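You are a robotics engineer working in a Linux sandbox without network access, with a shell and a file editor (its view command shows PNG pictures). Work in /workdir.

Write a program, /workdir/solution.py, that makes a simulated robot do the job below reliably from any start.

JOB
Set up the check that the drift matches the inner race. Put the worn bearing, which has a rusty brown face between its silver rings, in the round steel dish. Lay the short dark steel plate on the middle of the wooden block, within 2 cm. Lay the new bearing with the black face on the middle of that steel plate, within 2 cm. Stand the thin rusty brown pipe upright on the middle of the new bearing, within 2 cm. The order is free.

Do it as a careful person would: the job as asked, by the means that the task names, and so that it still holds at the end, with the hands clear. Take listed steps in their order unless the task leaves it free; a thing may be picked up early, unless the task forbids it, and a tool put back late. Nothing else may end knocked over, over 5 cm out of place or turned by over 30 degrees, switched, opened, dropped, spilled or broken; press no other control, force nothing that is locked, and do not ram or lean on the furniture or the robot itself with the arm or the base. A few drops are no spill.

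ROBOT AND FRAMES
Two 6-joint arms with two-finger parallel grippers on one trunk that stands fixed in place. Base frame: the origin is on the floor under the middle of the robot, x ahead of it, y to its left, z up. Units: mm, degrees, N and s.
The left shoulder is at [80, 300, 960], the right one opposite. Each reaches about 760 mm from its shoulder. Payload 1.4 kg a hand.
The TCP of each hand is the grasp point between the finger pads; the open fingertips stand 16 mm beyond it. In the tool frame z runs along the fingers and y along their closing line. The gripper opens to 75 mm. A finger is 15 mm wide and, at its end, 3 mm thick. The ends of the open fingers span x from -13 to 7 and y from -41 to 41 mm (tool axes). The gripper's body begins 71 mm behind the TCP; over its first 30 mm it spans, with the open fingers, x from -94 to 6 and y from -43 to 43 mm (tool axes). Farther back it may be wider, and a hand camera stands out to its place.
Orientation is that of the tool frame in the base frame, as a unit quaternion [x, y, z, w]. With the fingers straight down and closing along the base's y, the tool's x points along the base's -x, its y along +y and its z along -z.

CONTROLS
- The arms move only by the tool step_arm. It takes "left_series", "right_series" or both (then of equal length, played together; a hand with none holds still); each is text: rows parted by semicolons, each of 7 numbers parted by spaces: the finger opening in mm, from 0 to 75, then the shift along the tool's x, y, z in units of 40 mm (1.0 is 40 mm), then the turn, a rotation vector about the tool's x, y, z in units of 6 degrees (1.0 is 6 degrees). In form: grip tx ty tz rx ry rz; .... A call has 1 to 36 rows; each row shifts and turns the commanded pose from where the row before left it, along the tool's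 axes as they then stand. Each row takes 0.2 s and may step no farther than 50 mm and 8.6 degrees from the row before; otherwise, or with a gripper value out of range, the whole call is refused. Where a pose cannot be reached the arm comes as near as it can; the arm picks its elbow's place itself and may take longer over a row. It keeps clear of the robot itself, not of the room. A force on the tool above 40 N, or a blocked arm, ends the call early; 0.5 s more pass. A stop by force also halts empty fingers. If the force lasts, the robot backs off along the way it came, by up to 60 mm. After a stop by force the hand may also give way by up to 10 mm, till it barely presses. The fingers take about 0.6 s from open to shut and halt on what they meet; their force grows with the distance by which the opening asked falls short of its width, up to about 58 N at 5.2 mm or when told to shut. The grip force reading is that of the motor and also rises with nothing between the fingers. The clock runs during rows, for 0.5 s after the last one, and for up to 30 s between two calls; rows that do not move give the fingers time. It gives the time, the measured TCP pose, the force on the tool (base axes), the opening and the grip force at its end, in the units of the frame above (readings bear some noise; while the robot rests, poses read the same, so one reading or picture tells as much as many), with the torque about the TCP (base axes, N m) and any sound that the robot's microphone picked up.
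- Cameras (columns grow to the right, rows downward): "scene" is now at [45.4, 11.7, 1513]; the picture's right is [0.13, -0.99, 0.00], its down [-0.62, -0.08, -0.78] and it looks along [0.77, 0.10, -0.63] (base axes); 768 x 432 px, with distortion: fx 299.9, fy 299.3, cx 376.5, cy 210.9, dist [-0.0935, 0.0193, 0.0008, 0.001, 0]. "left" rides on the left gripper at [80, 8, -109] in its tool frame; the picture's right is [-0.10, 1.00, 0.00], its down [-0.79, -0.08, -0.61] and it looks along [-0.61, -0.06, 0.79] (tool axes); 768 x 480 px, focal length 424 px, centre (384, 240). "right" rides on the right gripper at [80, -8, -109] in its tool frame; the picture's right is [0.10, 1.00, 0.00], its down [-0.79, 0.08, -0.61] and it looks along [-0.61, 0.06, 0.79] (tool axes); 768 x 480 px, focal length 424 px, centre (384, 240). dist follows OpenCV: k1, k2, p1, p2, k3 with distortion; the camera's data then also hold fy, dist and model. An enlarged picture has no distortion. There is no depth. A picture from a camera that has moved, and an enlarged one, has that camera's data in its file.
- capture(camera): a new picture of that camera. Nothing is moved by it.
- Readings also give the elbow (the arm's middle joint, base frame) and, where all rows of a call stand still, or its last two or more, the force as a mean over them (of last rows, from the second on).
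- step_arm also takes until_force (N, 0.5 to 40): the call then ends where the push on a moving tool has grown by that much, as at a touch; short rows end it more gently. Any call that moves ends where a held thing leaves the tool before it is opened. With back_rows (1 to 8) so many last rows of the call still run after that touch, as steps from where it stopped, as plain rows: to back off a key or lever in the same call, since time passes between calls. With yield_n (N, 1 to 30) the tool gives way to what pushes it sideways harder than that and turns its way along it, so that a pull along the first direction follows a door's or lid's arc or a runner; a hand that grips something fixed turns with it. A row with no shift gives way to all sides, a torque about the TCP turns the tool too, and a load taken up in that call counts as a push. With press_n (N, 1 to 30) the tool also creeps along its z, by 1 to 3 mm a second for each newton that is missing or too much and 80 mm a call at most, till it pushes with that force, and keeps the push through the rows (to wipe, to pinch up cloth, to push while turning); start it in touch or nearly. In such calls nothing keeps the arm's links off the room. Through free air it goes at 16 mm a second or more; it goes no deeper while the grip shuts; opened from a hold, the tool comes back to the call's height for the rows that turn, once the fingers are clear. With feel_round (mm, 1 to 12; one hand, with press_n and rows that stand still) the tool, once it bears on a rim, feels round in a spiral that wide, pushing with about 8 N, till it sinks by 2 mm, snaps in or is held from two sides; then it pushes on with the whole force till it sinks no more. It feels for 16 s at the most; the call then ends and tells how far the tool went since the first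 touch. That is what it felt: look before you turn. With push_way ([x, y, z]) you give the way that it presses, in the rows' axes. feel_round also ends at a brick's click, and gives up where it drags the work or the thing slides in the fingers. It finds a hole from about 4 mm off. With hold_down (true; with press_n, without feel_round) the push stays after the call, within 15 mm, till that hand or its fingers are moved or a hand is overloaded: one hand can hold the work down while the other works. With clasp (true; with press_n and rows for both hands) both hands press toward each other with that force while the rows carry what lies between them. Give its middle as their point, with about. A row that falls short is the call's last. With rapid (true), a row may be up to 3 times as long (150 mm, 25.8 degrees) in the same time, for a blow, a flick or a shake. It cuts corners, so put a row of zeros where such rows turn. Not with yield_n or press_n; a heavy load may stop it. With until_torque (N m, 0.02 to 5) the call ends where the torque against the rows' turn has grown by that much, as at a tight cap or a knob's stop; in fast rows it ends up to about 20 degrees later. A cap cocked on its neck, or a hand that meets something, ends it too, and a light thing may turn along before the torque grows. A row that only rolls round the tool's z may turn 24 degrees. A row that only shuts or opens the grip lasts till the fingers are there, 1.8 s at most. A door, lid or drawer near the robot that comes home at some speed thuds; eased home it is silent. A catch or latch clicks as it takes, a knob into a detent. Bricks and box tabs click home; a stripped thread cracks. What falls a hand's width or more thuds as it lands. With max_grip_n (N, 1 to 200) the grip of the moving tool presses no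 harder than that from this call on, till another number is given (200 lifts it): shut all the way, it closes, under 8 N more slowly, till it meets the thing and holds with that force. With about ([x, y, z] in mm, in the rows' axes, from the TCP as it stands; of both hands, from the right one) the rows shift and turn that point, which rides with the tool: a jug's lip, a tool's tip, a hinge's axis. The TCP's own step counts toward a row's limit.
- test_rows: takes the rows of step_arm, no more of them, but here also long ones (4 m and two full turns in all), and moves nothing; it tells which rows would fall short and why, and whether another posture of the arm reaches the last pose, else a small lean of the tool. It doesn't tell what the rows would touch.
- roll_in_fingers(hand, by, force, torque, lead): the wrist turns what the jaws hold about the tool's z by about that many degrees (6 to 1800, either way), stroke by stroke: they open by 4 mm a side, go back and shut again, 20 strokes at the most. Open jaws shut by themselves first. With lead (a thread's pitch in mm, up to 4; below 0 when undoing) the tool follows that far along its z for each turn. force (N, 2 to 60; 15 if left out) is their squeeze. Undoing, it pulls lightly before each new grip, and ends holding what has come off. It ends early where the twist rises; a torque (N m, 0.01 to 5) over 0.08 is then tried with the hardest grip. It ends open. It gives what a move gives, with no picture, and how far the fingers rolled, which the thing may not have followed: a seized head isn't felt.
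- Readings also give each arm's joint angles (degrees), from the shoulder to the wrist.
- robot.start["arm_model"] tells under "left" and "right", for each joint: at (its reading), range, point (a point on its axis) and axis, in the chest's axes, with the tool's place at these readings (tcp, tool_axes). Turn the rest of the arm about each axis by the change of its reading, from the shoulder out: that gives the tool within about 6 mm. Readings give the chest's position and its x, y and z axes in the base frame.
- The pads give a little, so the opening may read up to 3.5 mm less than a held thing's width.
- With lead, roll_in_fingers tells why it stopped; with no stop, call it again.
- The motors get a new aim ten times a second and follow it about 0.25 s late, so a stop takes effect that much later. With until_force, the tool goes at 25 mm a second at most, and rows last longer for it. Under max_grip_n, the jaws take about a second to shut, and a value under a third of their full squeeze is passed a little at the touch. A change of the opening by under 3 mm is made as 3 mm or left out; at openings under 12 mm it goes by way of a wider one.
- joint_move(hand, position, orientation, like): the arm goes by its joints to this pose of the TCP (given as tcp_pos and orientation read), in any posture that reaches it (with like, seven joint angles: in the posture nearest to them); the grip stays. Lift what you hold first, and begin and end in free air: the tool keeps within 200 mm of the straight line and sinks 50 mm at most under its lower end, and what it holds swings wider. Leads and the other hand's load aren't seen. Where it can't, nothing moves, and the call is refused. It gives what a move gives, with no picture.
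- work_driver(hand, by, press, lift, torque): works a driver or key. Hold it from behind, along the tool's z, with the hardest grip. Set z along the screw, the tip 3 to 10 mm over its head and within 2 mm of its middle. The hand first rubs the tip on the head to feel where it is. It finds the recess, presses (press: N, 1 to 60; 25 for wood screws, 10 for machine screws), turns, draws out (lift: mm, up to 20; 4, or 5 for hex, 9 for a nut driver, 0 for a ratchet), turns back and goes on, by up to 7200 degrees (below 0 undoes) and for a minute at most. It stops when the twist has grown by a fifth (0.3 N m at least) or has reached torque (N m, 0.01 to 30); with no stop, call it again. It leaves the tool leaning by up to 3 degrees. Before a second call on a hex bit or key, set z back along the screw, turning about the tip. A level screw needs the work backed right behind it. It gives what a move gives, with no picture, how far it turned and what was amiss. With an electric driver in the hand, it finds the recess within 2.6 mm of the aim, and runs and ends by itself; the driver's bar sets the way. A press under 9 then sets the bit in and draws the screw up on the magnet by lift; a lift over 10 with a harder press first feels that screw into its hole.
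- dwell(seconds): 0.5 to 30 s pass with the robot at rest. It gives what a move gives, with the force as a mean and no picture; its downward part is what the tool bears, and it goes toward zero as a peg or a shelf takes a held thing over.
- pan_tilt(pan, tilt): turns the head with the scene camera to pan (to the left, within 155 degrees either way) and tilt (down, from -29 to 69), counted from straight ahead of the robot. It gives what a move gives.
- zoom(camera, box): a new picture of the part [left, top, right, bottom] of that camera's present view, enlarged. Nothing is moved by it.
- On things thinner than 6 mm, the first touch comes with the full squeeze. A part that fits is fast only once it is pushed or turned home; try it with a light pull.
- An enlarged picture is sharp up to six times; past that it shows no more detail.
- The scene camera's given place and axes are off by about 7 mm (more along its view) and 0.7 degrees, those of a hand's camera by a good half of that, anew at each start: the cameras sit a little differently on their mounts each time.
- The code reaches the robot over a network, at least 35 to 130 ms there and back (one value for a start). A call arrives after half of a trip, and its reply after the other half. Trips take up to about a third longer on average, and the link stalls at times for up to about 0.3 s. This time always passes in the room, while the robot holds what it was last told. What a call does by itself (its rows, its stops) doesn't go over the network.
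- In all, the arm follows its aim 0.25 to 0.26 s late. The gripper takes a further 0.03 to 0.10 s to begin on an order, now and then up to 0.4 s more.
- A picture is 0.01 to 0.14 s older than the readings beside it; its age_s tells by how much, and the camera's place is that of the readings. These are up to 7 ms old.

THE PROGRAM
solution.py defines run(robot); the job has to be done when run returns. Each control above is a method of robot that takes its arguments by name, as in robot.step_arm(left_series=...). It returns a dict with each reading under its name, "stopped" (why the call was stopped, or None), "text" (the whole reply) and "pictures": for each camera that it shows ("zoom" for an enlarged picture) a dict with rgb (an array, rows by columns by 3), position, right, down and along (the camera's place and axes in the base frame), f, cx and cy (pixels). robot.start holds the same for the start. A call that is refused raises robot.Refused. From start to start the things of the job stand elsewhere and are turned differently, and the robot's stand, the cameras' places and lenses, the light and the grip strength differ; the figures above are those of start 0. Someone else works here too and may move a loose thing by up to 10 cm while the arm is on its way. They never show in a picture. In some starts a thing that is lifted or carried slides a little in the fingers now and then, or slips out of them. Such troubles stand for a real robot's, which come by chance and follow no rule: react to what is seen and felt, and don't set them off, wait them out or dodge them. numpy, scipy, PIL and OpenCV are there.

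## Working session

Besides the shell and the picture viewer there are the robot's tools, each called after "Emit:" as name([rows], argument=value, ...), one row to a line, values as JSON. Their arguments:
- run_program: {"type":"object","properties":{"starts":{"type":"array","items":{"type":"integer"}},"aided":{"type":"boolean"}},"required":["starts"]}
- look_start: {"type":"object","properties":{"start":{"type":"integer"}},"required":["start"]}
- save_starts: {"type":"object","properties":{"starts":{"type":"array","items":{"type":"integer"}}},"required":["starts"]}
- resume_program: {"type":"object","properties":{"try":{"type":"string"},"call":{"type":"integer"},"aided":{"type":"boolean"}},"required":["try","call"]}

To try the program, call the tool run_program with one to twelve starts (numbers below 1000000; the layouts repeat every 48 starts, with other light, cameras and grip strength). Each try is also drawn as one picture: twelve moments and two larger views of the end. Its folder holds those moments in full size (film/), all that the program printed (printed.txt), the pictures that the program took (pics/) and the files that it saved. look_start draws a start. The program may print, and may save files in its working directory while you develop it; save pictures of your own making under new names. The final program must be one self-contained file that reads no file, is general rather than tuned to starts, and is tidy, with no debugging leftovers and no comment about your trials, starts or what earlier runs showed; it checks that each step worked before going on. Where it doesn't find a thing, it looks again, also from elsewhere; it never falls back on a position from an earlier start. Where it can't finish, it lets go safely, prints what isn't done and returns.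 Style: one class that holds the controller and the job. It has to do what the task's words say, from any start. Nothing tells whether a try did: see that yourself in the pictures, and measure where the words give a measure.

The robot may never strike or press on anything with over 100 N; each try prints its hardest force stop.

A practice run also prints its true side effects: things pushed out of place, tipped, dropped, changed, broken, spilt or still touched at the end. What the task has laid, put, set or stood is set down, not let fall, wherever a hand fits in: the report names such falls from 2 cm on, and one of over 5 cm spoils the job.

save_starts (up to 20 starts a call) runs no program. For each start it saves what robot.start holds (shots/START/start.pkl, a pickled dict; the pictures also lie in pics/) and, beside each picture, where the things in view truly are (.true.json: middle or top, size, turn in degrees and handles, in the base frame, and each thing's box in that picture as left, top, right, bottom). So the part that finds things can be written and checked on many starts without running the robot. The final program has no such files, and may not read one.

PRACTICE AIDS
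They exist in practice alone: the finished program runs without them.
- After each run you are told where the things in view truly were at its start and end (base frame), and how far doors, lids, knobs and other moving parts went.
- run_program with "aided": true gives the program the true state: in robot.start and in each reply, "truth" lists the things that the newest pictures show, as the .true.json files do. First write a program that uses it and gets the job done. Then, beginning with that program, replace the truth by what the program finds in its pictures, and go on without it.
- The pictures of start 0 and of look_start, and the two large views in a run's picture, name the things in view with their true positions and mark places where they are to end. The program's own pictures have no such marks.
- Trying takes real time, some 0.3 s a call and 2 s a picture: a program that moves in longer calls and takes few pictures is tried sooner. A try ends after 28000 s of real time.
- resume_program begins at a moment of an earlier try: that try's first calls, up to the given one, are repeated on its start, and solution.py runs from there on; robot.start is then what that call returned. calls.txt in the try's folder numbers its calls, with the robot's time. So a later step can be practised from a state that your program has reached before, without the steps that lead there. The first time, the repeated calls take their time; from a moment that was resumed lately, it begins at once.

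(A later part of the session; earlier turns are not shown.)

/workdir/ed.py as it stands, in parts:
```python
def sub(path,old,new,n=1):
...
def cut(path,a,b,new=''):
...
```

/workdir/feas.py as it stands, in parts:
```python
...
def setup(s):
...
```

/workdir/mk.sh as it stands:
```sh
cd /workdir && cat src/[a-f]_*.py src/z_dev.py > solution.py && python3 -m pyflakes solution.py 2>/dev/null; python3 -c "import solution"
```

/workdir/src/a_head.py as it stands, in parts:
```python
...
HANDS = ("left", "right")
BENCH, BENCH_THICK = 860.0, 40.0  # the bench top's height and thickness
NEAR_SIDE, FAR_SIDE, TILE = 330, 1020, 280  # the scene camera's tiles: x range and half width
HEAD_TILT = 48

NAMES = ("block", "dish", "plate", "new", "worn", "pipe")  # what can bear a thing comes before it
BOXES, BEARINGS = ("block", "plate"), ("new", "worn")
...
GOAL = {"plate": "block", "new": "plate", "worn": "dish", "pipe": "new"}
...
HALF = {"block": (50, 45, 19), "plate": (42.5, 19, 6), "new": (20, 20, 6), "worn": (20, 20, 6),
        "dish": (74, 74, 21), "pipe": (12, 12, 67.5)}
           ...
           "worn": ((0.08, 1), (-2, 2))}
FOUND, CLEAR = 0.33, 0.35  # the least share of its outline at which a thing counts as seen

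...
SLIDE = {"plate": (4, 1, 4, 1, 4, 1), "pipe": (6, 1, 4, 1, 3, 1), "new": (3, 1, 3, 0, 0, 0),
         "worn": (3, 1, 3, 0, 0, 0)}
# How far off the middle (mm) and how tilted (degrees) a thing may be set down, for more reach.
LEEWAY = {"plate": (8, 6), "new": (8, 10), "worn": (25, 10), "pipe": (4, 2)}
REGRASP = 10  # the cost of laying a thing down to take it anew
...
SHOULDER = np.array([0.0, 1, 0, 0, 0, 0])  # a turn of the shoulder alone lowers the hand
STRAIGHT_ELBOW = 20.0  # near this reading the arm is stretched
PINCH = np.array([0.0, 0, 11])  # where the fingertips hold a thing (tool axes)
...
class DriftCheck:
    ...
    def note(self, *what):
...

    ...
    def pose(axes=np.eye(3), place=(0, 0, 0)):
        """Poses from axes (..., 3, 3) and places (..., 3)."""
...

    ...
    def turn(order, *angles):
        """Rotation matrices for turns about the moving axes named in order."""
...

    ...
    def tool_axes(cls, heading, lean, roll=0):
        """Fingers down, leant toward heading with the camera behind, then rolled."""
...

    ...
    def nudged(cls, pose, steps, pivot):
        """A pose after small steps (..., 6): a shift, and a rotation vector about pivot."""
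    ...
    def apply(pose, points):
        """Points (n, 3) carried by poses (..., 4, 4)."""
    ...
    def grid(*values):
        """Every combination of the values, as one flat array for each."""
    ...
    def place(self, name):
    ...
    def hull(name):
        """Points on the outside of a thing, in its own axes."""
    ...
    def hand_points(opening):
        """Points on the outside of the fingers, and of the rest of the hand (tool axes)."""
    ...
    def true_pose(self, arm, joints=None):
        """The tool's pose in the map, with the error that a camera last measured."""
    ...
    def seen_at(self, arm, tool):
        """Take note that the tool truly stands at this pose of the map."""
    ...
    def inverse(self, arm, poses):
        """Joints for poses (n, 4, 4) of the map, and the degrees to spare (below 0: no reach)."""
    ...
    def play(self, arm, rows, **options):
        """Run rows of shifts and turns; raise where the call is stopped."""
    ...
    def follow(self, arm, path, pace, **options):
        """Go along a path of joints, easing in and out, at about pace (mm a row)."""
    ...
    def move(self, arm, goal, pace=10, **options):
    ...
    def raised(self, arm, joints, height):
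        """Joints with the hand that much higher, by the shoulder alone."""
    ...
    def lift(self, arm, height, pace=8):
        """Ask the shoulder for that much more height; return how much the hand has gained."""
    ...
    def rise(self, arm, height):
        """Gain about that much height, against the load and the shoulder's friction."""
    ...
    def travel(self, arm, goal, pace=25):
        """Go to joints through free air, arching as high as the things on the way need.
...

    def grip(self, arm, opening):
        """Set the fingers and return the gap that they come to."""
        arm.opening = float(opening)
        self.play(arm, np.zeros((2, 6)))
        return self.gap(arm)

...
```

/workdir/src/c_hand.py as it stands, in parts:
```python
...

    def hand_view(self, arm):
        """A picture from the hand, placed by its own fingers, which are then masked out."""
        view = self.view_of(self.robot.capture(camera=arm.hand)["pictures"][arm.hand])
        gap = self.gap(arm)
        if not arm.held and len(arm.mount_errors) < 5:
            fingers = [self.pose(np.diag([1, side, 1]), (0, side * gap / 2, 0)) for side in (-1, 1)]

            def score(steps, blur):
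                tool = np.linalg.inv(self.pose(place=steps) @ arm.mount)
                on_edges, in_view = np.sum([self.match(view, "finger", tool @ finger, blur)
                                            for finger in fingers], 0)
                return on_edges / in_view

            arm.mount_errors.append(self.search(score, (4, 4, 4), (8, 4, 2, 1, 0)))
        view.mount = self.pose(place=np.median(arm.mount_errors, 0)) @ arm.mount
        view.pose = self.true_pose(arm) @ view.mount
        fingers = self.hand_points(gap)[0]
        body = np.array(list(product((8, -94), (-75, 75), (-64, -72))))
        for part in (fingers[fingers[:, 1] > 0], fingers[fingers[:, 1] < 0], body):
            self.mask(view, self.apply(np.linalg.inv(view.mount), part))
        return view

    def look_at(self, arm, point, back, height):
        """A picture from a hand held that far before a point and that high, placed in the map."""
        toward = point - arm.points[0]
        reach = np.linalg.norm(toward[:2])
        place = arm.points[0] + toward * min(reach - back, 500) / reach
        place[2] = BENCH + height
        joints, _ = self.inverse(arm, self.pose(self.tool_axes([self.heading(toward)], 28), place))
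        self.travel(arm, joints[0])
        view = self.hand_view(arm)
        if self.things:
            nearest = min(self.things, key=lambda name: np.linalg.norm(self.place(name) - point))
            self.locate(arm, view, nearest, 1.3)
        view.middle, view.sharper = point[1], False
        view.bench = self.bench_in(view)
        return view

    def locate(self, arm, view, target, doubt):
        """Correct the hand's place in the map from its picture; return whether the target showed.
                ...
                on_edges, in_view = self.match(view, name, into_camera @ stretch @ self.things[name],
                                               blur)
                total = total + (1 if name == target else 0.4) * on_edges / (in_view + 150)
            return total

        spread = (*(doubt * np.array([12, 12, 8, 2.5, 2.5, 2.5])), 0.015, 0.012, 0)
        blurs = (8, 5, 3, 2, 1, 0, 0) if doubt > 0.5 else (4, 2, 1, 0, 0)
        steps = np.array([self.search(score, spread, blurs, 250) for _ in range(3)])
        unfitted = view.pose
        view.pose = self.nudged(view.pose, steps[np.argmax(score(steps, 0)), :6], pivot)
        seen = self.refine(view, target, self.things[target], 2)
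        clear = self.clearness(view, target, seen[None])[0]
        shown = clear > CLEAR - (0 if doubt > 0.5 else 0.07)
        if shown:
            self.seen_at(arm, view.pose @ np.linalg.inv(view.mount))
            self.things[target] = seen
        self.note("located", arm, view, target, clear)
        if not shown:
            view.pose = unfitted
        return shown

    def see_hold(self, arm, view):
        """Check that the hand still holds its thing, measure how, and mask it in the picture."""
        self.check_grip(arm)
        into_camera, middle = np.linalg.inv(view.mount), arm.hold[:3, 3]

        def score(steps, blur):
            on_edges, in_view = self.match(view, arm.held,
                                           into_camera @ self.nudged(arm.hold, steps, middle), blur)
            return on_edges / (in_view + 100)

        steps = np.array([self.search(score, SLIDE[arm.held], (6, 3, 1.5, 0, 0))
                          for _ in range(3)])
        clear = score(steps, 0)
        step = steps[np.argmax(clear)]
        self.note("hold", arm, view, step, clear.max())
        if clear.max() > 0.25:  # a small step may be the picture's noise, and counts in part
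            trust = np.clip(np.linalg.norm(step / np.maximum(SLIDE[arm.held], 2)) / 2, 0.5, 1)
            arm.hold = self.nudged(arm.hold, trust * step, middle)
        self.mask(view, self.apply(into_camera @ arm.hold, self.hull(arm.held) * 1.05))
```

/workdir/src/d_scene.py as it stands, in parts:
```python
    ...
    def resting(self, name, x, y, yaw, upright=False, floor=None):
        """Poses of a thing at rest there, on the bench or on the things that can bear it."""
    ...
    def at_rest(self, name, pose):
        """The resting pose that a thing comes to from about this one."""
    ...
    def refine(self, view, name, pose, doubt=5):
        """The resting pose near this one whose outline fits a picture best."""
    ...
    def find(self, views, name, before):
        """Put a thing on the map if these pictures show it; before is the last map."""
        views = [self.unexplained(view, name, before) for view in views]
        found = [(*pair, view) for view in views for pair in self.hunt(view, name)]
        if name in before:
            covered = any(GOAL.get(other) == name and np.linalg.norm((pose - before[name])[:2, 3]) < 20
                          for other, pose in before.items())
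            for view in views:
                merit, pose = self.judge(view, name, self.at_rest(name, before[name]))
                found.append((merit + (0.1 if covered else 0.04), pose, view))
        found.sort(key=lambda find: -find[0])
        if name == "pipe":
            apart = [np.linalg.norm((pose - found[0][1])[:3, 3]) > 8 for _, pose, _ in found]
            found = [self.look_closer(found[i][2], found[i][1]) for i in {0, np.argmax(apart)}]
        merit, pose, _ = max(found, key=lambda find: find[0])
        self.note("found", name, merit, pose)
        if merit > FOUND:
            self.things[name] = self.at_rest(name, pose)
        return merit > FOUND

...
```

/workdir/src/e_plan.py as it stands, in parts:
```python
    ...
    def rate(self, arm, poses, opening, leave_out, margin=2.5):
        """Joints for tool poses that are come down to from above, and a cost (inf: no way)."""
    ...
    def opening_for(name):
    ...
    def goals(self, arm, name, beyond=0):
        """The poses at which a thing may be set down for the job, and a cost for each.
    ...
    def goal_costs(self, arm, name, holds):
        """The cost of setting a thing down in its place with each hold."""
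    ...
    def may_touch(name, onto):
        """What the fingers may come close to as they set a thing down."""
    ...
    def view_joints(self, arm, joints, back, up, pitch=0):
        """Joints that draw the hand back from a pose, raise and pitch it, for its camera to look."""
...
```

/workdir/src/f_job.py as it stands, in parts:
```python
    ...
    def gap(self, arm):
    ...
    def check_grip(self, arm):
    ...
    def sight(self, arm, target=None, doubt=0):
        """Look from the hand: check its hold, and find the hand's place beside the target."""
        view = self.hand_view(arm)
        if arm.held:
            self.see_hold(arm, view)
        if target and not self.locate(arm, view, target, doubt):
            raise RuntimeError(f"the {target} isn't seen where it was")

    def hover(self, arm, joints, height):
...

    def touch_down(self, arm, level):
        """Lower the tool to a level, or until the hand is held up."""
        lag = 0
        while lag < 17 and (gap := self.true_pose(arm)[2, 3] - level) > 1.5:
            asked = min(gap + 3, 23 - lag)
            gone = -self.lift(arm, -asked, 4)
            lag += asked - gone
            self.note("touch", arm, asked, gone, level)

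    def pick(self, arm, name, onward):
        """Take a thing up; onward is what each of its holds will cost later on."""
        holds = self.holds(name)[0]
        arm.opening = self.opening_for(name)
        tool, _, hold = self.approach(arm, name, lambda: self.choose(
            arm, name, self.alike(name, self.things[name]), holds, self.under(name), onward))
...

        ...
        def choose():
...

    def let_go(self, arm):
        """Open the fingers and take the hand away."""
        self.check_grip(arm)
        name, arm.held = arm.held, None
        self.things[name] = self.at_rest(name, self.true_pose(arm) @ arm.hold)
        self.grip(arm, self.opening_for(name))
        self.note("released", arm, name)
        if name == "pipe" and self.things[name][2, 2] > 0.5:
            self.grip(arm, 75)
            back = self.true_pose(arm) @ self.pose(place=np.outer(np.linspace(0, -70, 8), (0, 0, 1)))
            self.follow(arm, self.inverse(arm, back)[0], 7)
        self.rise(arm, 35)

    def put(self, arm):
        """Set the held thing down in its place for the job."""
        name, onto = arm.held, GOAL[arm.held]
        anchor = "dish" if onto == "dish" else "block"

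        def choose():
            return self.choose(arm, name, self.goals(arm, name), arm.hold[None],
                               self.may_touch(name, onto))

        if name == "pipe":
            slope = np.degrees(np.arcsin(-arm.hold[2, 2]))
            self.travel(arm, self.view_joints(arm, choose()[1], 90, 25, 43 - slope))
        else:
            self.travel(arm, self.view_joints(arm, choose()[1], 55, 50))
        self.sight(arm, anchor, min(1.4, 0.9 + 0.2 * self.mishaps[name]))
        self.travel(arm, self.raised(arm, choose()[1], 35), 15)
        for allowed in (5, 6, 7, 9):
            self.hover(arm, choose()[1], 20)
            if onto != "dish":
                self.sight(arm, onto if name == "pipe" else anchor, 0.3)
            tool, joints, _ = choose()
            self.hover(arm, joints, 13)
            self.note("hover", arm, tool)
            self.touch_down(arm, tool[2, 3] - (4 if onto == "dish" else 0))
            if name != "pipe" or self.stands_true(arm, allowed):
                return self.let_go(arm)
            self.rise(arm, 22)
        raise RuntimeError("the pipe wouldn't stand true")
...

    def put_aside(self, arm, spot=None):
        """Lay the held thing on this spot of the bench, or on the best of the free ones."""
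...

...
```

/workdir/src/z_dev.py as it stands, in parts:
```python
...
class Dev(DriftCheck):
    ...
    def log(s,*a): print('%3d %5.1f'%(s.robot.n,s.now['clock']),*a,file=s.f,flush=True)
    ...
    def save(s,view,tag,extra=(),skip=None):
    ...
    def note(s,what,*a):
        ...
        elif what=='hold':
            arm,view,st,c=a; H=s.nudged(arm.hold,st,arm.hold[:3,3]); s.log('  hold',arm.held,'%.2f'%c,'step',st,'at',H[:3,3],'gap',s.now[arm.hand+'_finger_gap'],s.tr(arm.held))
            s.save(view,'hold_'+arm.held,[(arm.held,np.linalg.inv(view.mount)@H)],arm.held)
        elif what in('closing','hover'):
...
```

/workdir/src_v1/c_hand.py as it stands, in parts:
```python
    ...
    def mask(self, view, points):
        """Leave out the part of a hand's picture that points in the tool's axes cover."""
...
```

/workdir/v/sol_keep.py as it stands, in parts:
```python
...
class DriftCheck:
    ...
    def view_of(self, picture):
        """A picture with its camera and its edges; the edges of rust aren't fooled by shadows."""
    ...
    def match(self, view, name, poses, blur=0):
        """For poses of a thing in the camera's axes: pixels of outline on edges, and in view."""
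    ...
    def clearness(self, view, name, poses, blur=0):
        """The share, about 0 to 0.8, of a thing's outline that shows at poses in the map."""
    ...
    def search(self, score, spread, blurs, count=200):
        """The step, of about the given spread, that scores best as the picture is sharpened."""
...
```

```bash
cd /workdir && cp -r src src_v3 && python3 - <<'EOF'
from ed import *
# ---- head
sub('a_head.py','''LEEWAY = {"plate": (8, 6), "new": (8, 10), "worn": (25, 10), "pipe": (4, 2)}''','''LEEWAY = {"plate": (8, 6), "new": (8, 10), "worn": (25, 10), "pipe": (1.5, 1)}''')
sub('a_head.py','''STRAIGHT_ELBOW =''','''PIPE_SAG = np.array([0.0, 0, 0, 1.5, 0, 0])  # how far the pipe's weight bends the wrist
STRAIGHT_ELBOW =''')
sub('a_head.py','''    def grip(self, arm, opening):
        """Set the fingers and return the gap that they come to."""
        arm.opening = float(opening)
        self.play(arm, np.zeros((2, 6)))
''','''    def grip(self, arm, opening, force=200):
        """Set the fingers and return the gap that they come to."""
        arm.opening = float(opening)
        self.play(arm, np.zeros((2 if force == 200 else 5, 6)), max_grip_n=force)
''')
# ---- hand
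cut('c_hand.py','    def hand_view','        gap = self.gap(arm)','''    def hand_view(self, arm, box=None):
        """A picture from the hand, placed by its own fingers, which are then masked out."""
        if box:
            view = self.view_of(self.robot.zoom(camera=arm.hand, box=box)["pictures"]["zoom"])
        else:
            view = self.view_of(self.robot.capture(camera=arm.hand)["pictures"][arm.hand])
''')
sub('c_hand.py','if not arm.held and len(arm.mount_errors) < 5:','if not arm.held and not box and len(arm.mount_errors) < 5:')
cut('c_hand.py','        fingers = self.hand_points(gap)[0]','    def look_at','''        self.mask_hand(view, arm, np.array(list(product((8, -94), (-75, 75), (-64, -72)))))
        return view

    def mask_hand(self, view, arm, body):
        fingers = self.hand_points(self.gap(arm))[0]
        for part in (fingers[fingers[:, 1] > 0], fingers[fingers[:, 1] < 0], body):
            self.mask(view, self.apply(np.linalg.inv(view.pose) @ self.true_pose(arm), part))

''')
cut('c_hand.py','        unfitted = view.pose',None,'''        unfitted = view.pose
        view.pose = self.nudged(view.pose, steps[np.argmax(score(steps, 0)), :6], pivot)
        seen = self.refine(view, target, self.things[target], 2)
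        clear = self.clearness(view, target, seen[None])[0]
        if clear < CLEAR - (0 if doubt > 0.5 else 0.07):
            self.note("located", arm, view, target, clear)
            view.pose = unfitted
            return False
        self.seen_at(arm, view.pose @ np.linalg.inv(view.mount))
        self.things[target] = seen
        self.note("located", arm, view, target, clear)
        return True

    def see_hold(self, arm, view, slide, trust):
        """Measure how a hand holds its thing, and mask that in the picture.

        A small step may be the picture's noise, and counts by the share trust."""
        into_camera, middle = np.linalg.inv(view.pose) @ self.true_pose(arm), arm.hold[:3, 3]

        def score(steps, blur):
            on_edges, in_view = self.match(view, arm.held,
                                           into_camera @ self.nudged(arm.hold, steps, middle), blur)
            return on_edges / (in_view + 100)

        steps = np.array([self.search(score, slide, (6, 3, 1.5, 0, 0)) for _ in range(3)])
        clear = score(steps, 0)
        step = steps[np.argmax(clear)]
        self.note("hold", arm, view, step, clear.max())
        if clear.max() > 0.25:
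            trust = np.clip(np.linalg.norm(step / np.maximum(slide, 2)) / 2, trust, 1)
            arm.hold = self.nudged(arm.hold, trust * step, middle)
        self.mask(view, self.apply(into_camera @ arm.hold, self.hull(arm.held) * 1.05))

    def watch(self, helper, arm):
        """Bring the free hand to where it sees the new bearing from the side of the other hand."""
        aside, back, height = self.grid(range(40, 91, 10), range(220, 421, 40), (130, 170))
        heading = self.heading(self.true_pose(arm)[:3, 2]) - np.sign(helper.points[0, 1]) * aside
        places = self.place("new") - self.turn("Z", heading)[:, :, 0] * back[:, None]
        places[:, 2] = BENCH + height
        helper.opening = 75.0
        joints, cost = self.rate(helper, self.pose(self.tool_axes(heading, 35), places), 75, ())
        if np.isfinite(cost).any():
            self.travel(helper, joints[np.argmin(cost + back / 15 - aside / 3)])
            self.from_side(helper, arm, self.hand_view(helper), 1.3)
        return np.isfinite(cost).any()

    def from_side(self, helper, arm, view, doubt):
        """Place the free hand's picture by the new bearing; return whether that showed."""
        bearing = self.things["new"]
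        self.mask_hand(view, arm, self.hand_points(0)[1])
        shown = self.locate(helper, view, "new", doubt)
        view.pose[:3, 3] += (bearing - self.things["new"])[:3, 3]
        self.things["new"] = bearing
        return shown

    def see_standing(self, arm, helper):
        """Measure the held pipe over the new bearing: from its hand, then better from the side."""
        self.sight(arm, "new", 0.3)
        if helper:
            view = self.hand_view(helper, SIDE_BOX)
            if self.from_side(helper, arm, view, 0.4):
                self.see_hold(arm, view, (4, 0, 5, 0, 3, 0), 1)
''')
sub('a_head.py','HEAD_TILT = 48\n','HEAD_TILT = 48\nSIDE_BOX = [176, 110, 592, 370]  # the part of a hand\'s picture that shows between its fingers\n')
# ---- job
sub('f_job.py','''            self.see_hold(arm, view)
''','''            self.check_grip(arm)
            self.see_hold(arm, view, SLIDE[arm.held], 0.5)
''')
cut('f_job.py','    def touch_down','    def pick','''    def touch_down(self, arm, level):
        """Lower the tool to a level, or until the hand is held up.

        The command may run ahead by some slack; most of it where the shoulder has yet to start."""
        slack = 28 if arm.held else 17
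        while slack > 0 and (gap := self.true_pose(arm)[2, 3] - level) > 1.5:
            asked = min(gap + 3, slack + 4)
            gone = -self.lift(arm, -asked, 4)
            slack = 8 if gone > 5 else slack - (asked - gone)
            self.note("touch", arm, asked, gone, level)

''')
cut('f_job.py','    def let_go','    def put_aside','''    def let_go(self, arm):
        """Open the fingers and take the hand away; from the standing pipe, gently and backward."""
        self.check_grip(arm)
        name, arm.held = arm.held, None
        self.things[name] = self.at_rest(name, self.true_pose(arm) @ arm.hold)
        if name == "pipe" and self.things[name][2, 2] > 0.5:
            self.grip(arm, 0, force=2)
            self.grip(arm, self.gap(arm) + 4, force=2)
            self.note("released", arm, name)
            self.grip(arm, 75)
            back = self.true_pose(arm) @ self.pose(place=np.outer(np.linspace(0, -70, 8), (0, 0, 1)))
            self.follow(arm, self.inverse(arm, back)[0], 7)
        else:
            self.grip(arm, self.opening_for(name))
            self.note("released", arm, name)
        self.rise(arm, 35)

    def aim(self, arm):
        """The tool's pose and the joints that set the held thing down in its place."""
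        return self.choose(arm, arm.held, self.goals(arm, arm.held), arm.hold[None],
                           self.may_touch(arm.held, GOAL[arm.held]))[:2]

    def lower(self, arm, deeper=0):
        tool, joints = self.aim(arm)
        self.hover(arm, joints, 13)
        self.note("hover", arm, tool)
        self.touch_down(arm, tool[2, 3] - deeper)

    def put(self, arm):
        """Set the held thing down in its place for the job."""
        name = arm.held
        if name == "pipe":
            step_back = 90, 25, 43 - np.degrees(np.arcsin(-arm.hold[2, 2]))
        else:
            step_back = 55, 50
        self.travel(arm, self.view_joints(arm, self.aim(arm)[1], *step_back))
        self.sight(arm, "dish" if name == "worn" else "block", min(1.4, 0.9 + 0.2 * self.mishaps[name]))
        self.travel(arm, self.raised(arm, self.aim(arm)[1], 35), 15)
        self.hover(arm, self.aim(arm)[1], 20)
        if name == "pipe":
            self.stand(arm)
        elif name == "worn":
            self.lower(arm, 4)
        else:
            self.sight(arm, "block", 0.3)
            self.lower(arm)
        self.let_go(arm)

    def stand(self, arm):
        """Set the pipe on the new bearing until it is seen to stand true, with its weight on it."""
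        helper = self.arms[1 - HANDS.index(arm.hand)]
        helper = helper if self.watch(helper, arm) else None
        for allowed in (3, 3.5, 4, 4.5, 5, 6):  # mm off the middle, plus degrees of lean
            self.see_standing(arm, helper)
            self.lower(arm)
            self.move(arm, self.joints(arm) + PIPE_SAG, 3)
            self.see_standing(arm, helper)
            pipe = self.true_pose(arm) @ arm.hold
            foot = pipe[:3, 3] - HALF["pipe"][2] * pipe[:3, 2] - self.place("new")
            astray = np.linalg.norm(foot[:2]) + np.degrees(np.linalg.norm(pipe[:2, 2]))
            self.note("stands", arm, foot - (0, 0, 6), pipe)
            if astray < allowed and foot[2] < HALF["new"][2] + allowed / 2:
                return
            self.move(arm, self.joints(arm) - PIPE_SAG, 3)
            self.rise(arm, 22)
            self.hover(arm, self.aim(arm)[1], 20)
        raise RuntimeError("the pipe wouldn't stand true")

''')
sub('d_scene.py','''        if merit > FOUND:
            self.things[name] = self.at_rest(name, pose)
        return merit > FOUND''','''        if merit > FOUND[name]:
            self.things[name] = self.at_rest(name, pose)
        return name in self.things''')
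sub('a_head.py','''FOUND, CLEAR = 0.33, 0.35  # the least share of its outline at which a thing counts as seen''','''# The least share of its outline at which a thing counts as seen: on the bench, and from near by.
FOUND, CLEAR = {**dict.fromkeys(NAMES, 0.33), "pipe": 0.41}, 0.35''')
sub('z_dev.py',"""s.save(view,'hold_'+arm.held,[(arm.held,np.linalg.inv(view.mount)@H)],arm.held)""","""s.save(view,'hold_'+arm.held,[(arm.held,np.linalg.inv(view.pose)@s.true_pose(arm)@H)],arm.held)""")
sub('z_dev.py',"""s.log('  hold',arm.held,""","""s.log('  hold' if view.f<500 else '  SIDE',arm.held,""")
EOF
sh mk.sh; cat > t3.py <<'EOF'
from feas import *
for s in range(48):
    J=setup(s)
    for n in ('plate','new','worn'): J.things[n]=J.resting(n,*J.place(GOAL[n])[:2],0.,upright=True)
    holds=J.holds('pipe')[0]; c=np.array([J.goal_costs(a,'pipe',holds) for a in J.arms]); k=np.argmin(c.min(1)); a=J.arms[k]; h=holds[np.argmin(c[k])]
    x=''
    if np.isfinite(c.min()):
        t,q,_=J.choose(a,'pipe',J.goals(a,'pipe'),h[None],J.may_touch('pipe','new')); o=J.arms[1-k]
        aside, back, height = J.grid(range(40, 91, 10), range(220, 421, 40), (130, 170))
        heading = J.heading(t[:3, 2]) - np.sign(o.points[0, 1]) * aside
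        places = J.place("new") - J.turn("Z", heading)[:, :, 0] * back[:, None]; places[:, 2] = BENCH + height
        joints, cost = J.rate(o, J.pose(J.tool_axes(heading, 35), places), 75, ()); i=np.argmin(cost + back / 15 - aside / 3)
        x='e%.0f | %.0f %.0f %.0f c%.0f'%(q[2],aside[i],back[i],height[i],cost[i])
    print(s,J.place('block')[:2].round(),'%.0f'%np.linalg.norm((J.place('block')-a.points[0])[:2]),a.hand[0],'%.0f'%c.min(),x,end=' ;\n' if s%2 else ' ;   ',flush=True)
EOF
python3 t3.py
```

```text
0 [620. -84.] 600 r 0 e65 | 90 220 130 c3 ;   1 [620. -84.] 600 r 0 e65 | 90 220 130 c3 ;
2 [589. -50.] 634 l 0 e60 | 90 220 130 c2 ;   3 [620. -90.] 598 r 0 e66 | 90 220 130 c3 ;
4 [589. -50.] 634 l 0 e60 | 90 220 130 c2 ;   5 [620. -41.] 656 l 0 e60 | 90 220 130 c2 ;
6 [670.  75.] 650 l 0 e63 | 80 220 130 c2 ;   7 [ 620. -150.] 580 r 0 e74 | 80 220 130 c1 ;
8 [620. -84.] 600 r 0 e65 | 90 220 130 c3 ;   9 [ 620. -119.] 589 r 0 e71 | 80 220 130 c1 ;
10 [ 620. -136.] 584 r 0 e72 | 80 220 130 c1 ;   11 [620.  40.] 655 r 0 e60 | 90 220 130 c2 ;
12 [620. -27.] 648 l 0 e64 | 90 220 130 c2 ;   13 [ 620. -144.] 581 r 0 e73 | 80 220 130 c1 ;
14 [620. -95.] 596 r 0 e67 | 90 220 130 c3 ;   15 [ 644. -100.] 617 r 0 e57 | 80 220 130 c1 ;
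16 [620.  -4.] 637 l 0 e58 | 90 220 130 c2 ;   17 [620.   1.] 636 r 0 e59 | 90 220 130 c2 ;
18 [520. -80.] 597 l 0 e67 | 90 220 170 c2 ;   19 [620. -82.] 601 r 0 e65 | 90 220 130 c3 ;
20 [620. -78.] 602 r 0 e64 | 90 220 130 c3 ;   21 [670.  -6.] 677 r 2 e46 | 90 220 130 c2 ;
22 [670. -76.] 650 r 0 e63 | 80 220 130 c2 ;   23 [620. -75.] 603 r 0 e64 | 90 220 130 c3 ;
24 [620.  14.] 642 r 0 e56 | 90 220 130 c2 ;   25 [620. -87.] 599 r 0 e66 | 90 220 130 c3 ;
26 [ 620. -109.] 592 r 0 e69 | 90 220 130 c4 ;   27 [ 670. -109.] 639 r 0 e57 | 80 260 130 c1 ;
28 [ 620. -176.] 573 r 0 e77 | 70 220 130 c1 ;   29 [670. -47.] 660 r 0 e57 | 80 220 130 c2 ;
30 [561. -50.] 560 r 0 e81 | 90 220 170 c1 ;   31 [ 620. -128.] 586 r 0 e72 | 80 220 130 c1 ;
32 [ 620. -124.] 587 r 0 e71 | 80 220 130 c1 ;   33 [620.   1.] 636 r 0 e59 | 90 220 130 c2 ;
34 [620.  -9.] 640 l 0 e57 | 90 220 130 c2 ;   35 [620. -79.] 602 r 0 e65 | 90 220 130 c3 ;
36 [620. -91.] 597 r 0 e67 | 90 220 130 c3 ;   37 [620. -70.] 605 r 0 e63 | 90 220 130 c3 ;
38 [ 620. -108.] 592 r 0 e69 | 90 220 130 c4 ;   39 [ 670. -158.] 627 r 0 e64 | 70 260 130 c1 ;
40 [620. -90.] 598 r 0 e66 | 90 220 130 c3 ;   41 [ 670. -173.] 623 r 0 e53 | 70 260 130 c2 ;
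42 [620. -46.] 658 l 0 e58 | 90 220 130 c2 ;   43 [620.  77.] 603 l 0 e64 | 90 220 130 c3 ;
44 [620. -75.] 604 r 0 e64 | 90 220 130 c3 ;   45 [620. -32.] 651 l 0 e62 | 90 220 130 c2 ;
46 [ 670. -123.] 635 r 0 e59 | 80 260 130 c1 ;   47 [ 620. -172.] 574 r 0 e76 | 70 220 130 c1 ;
```

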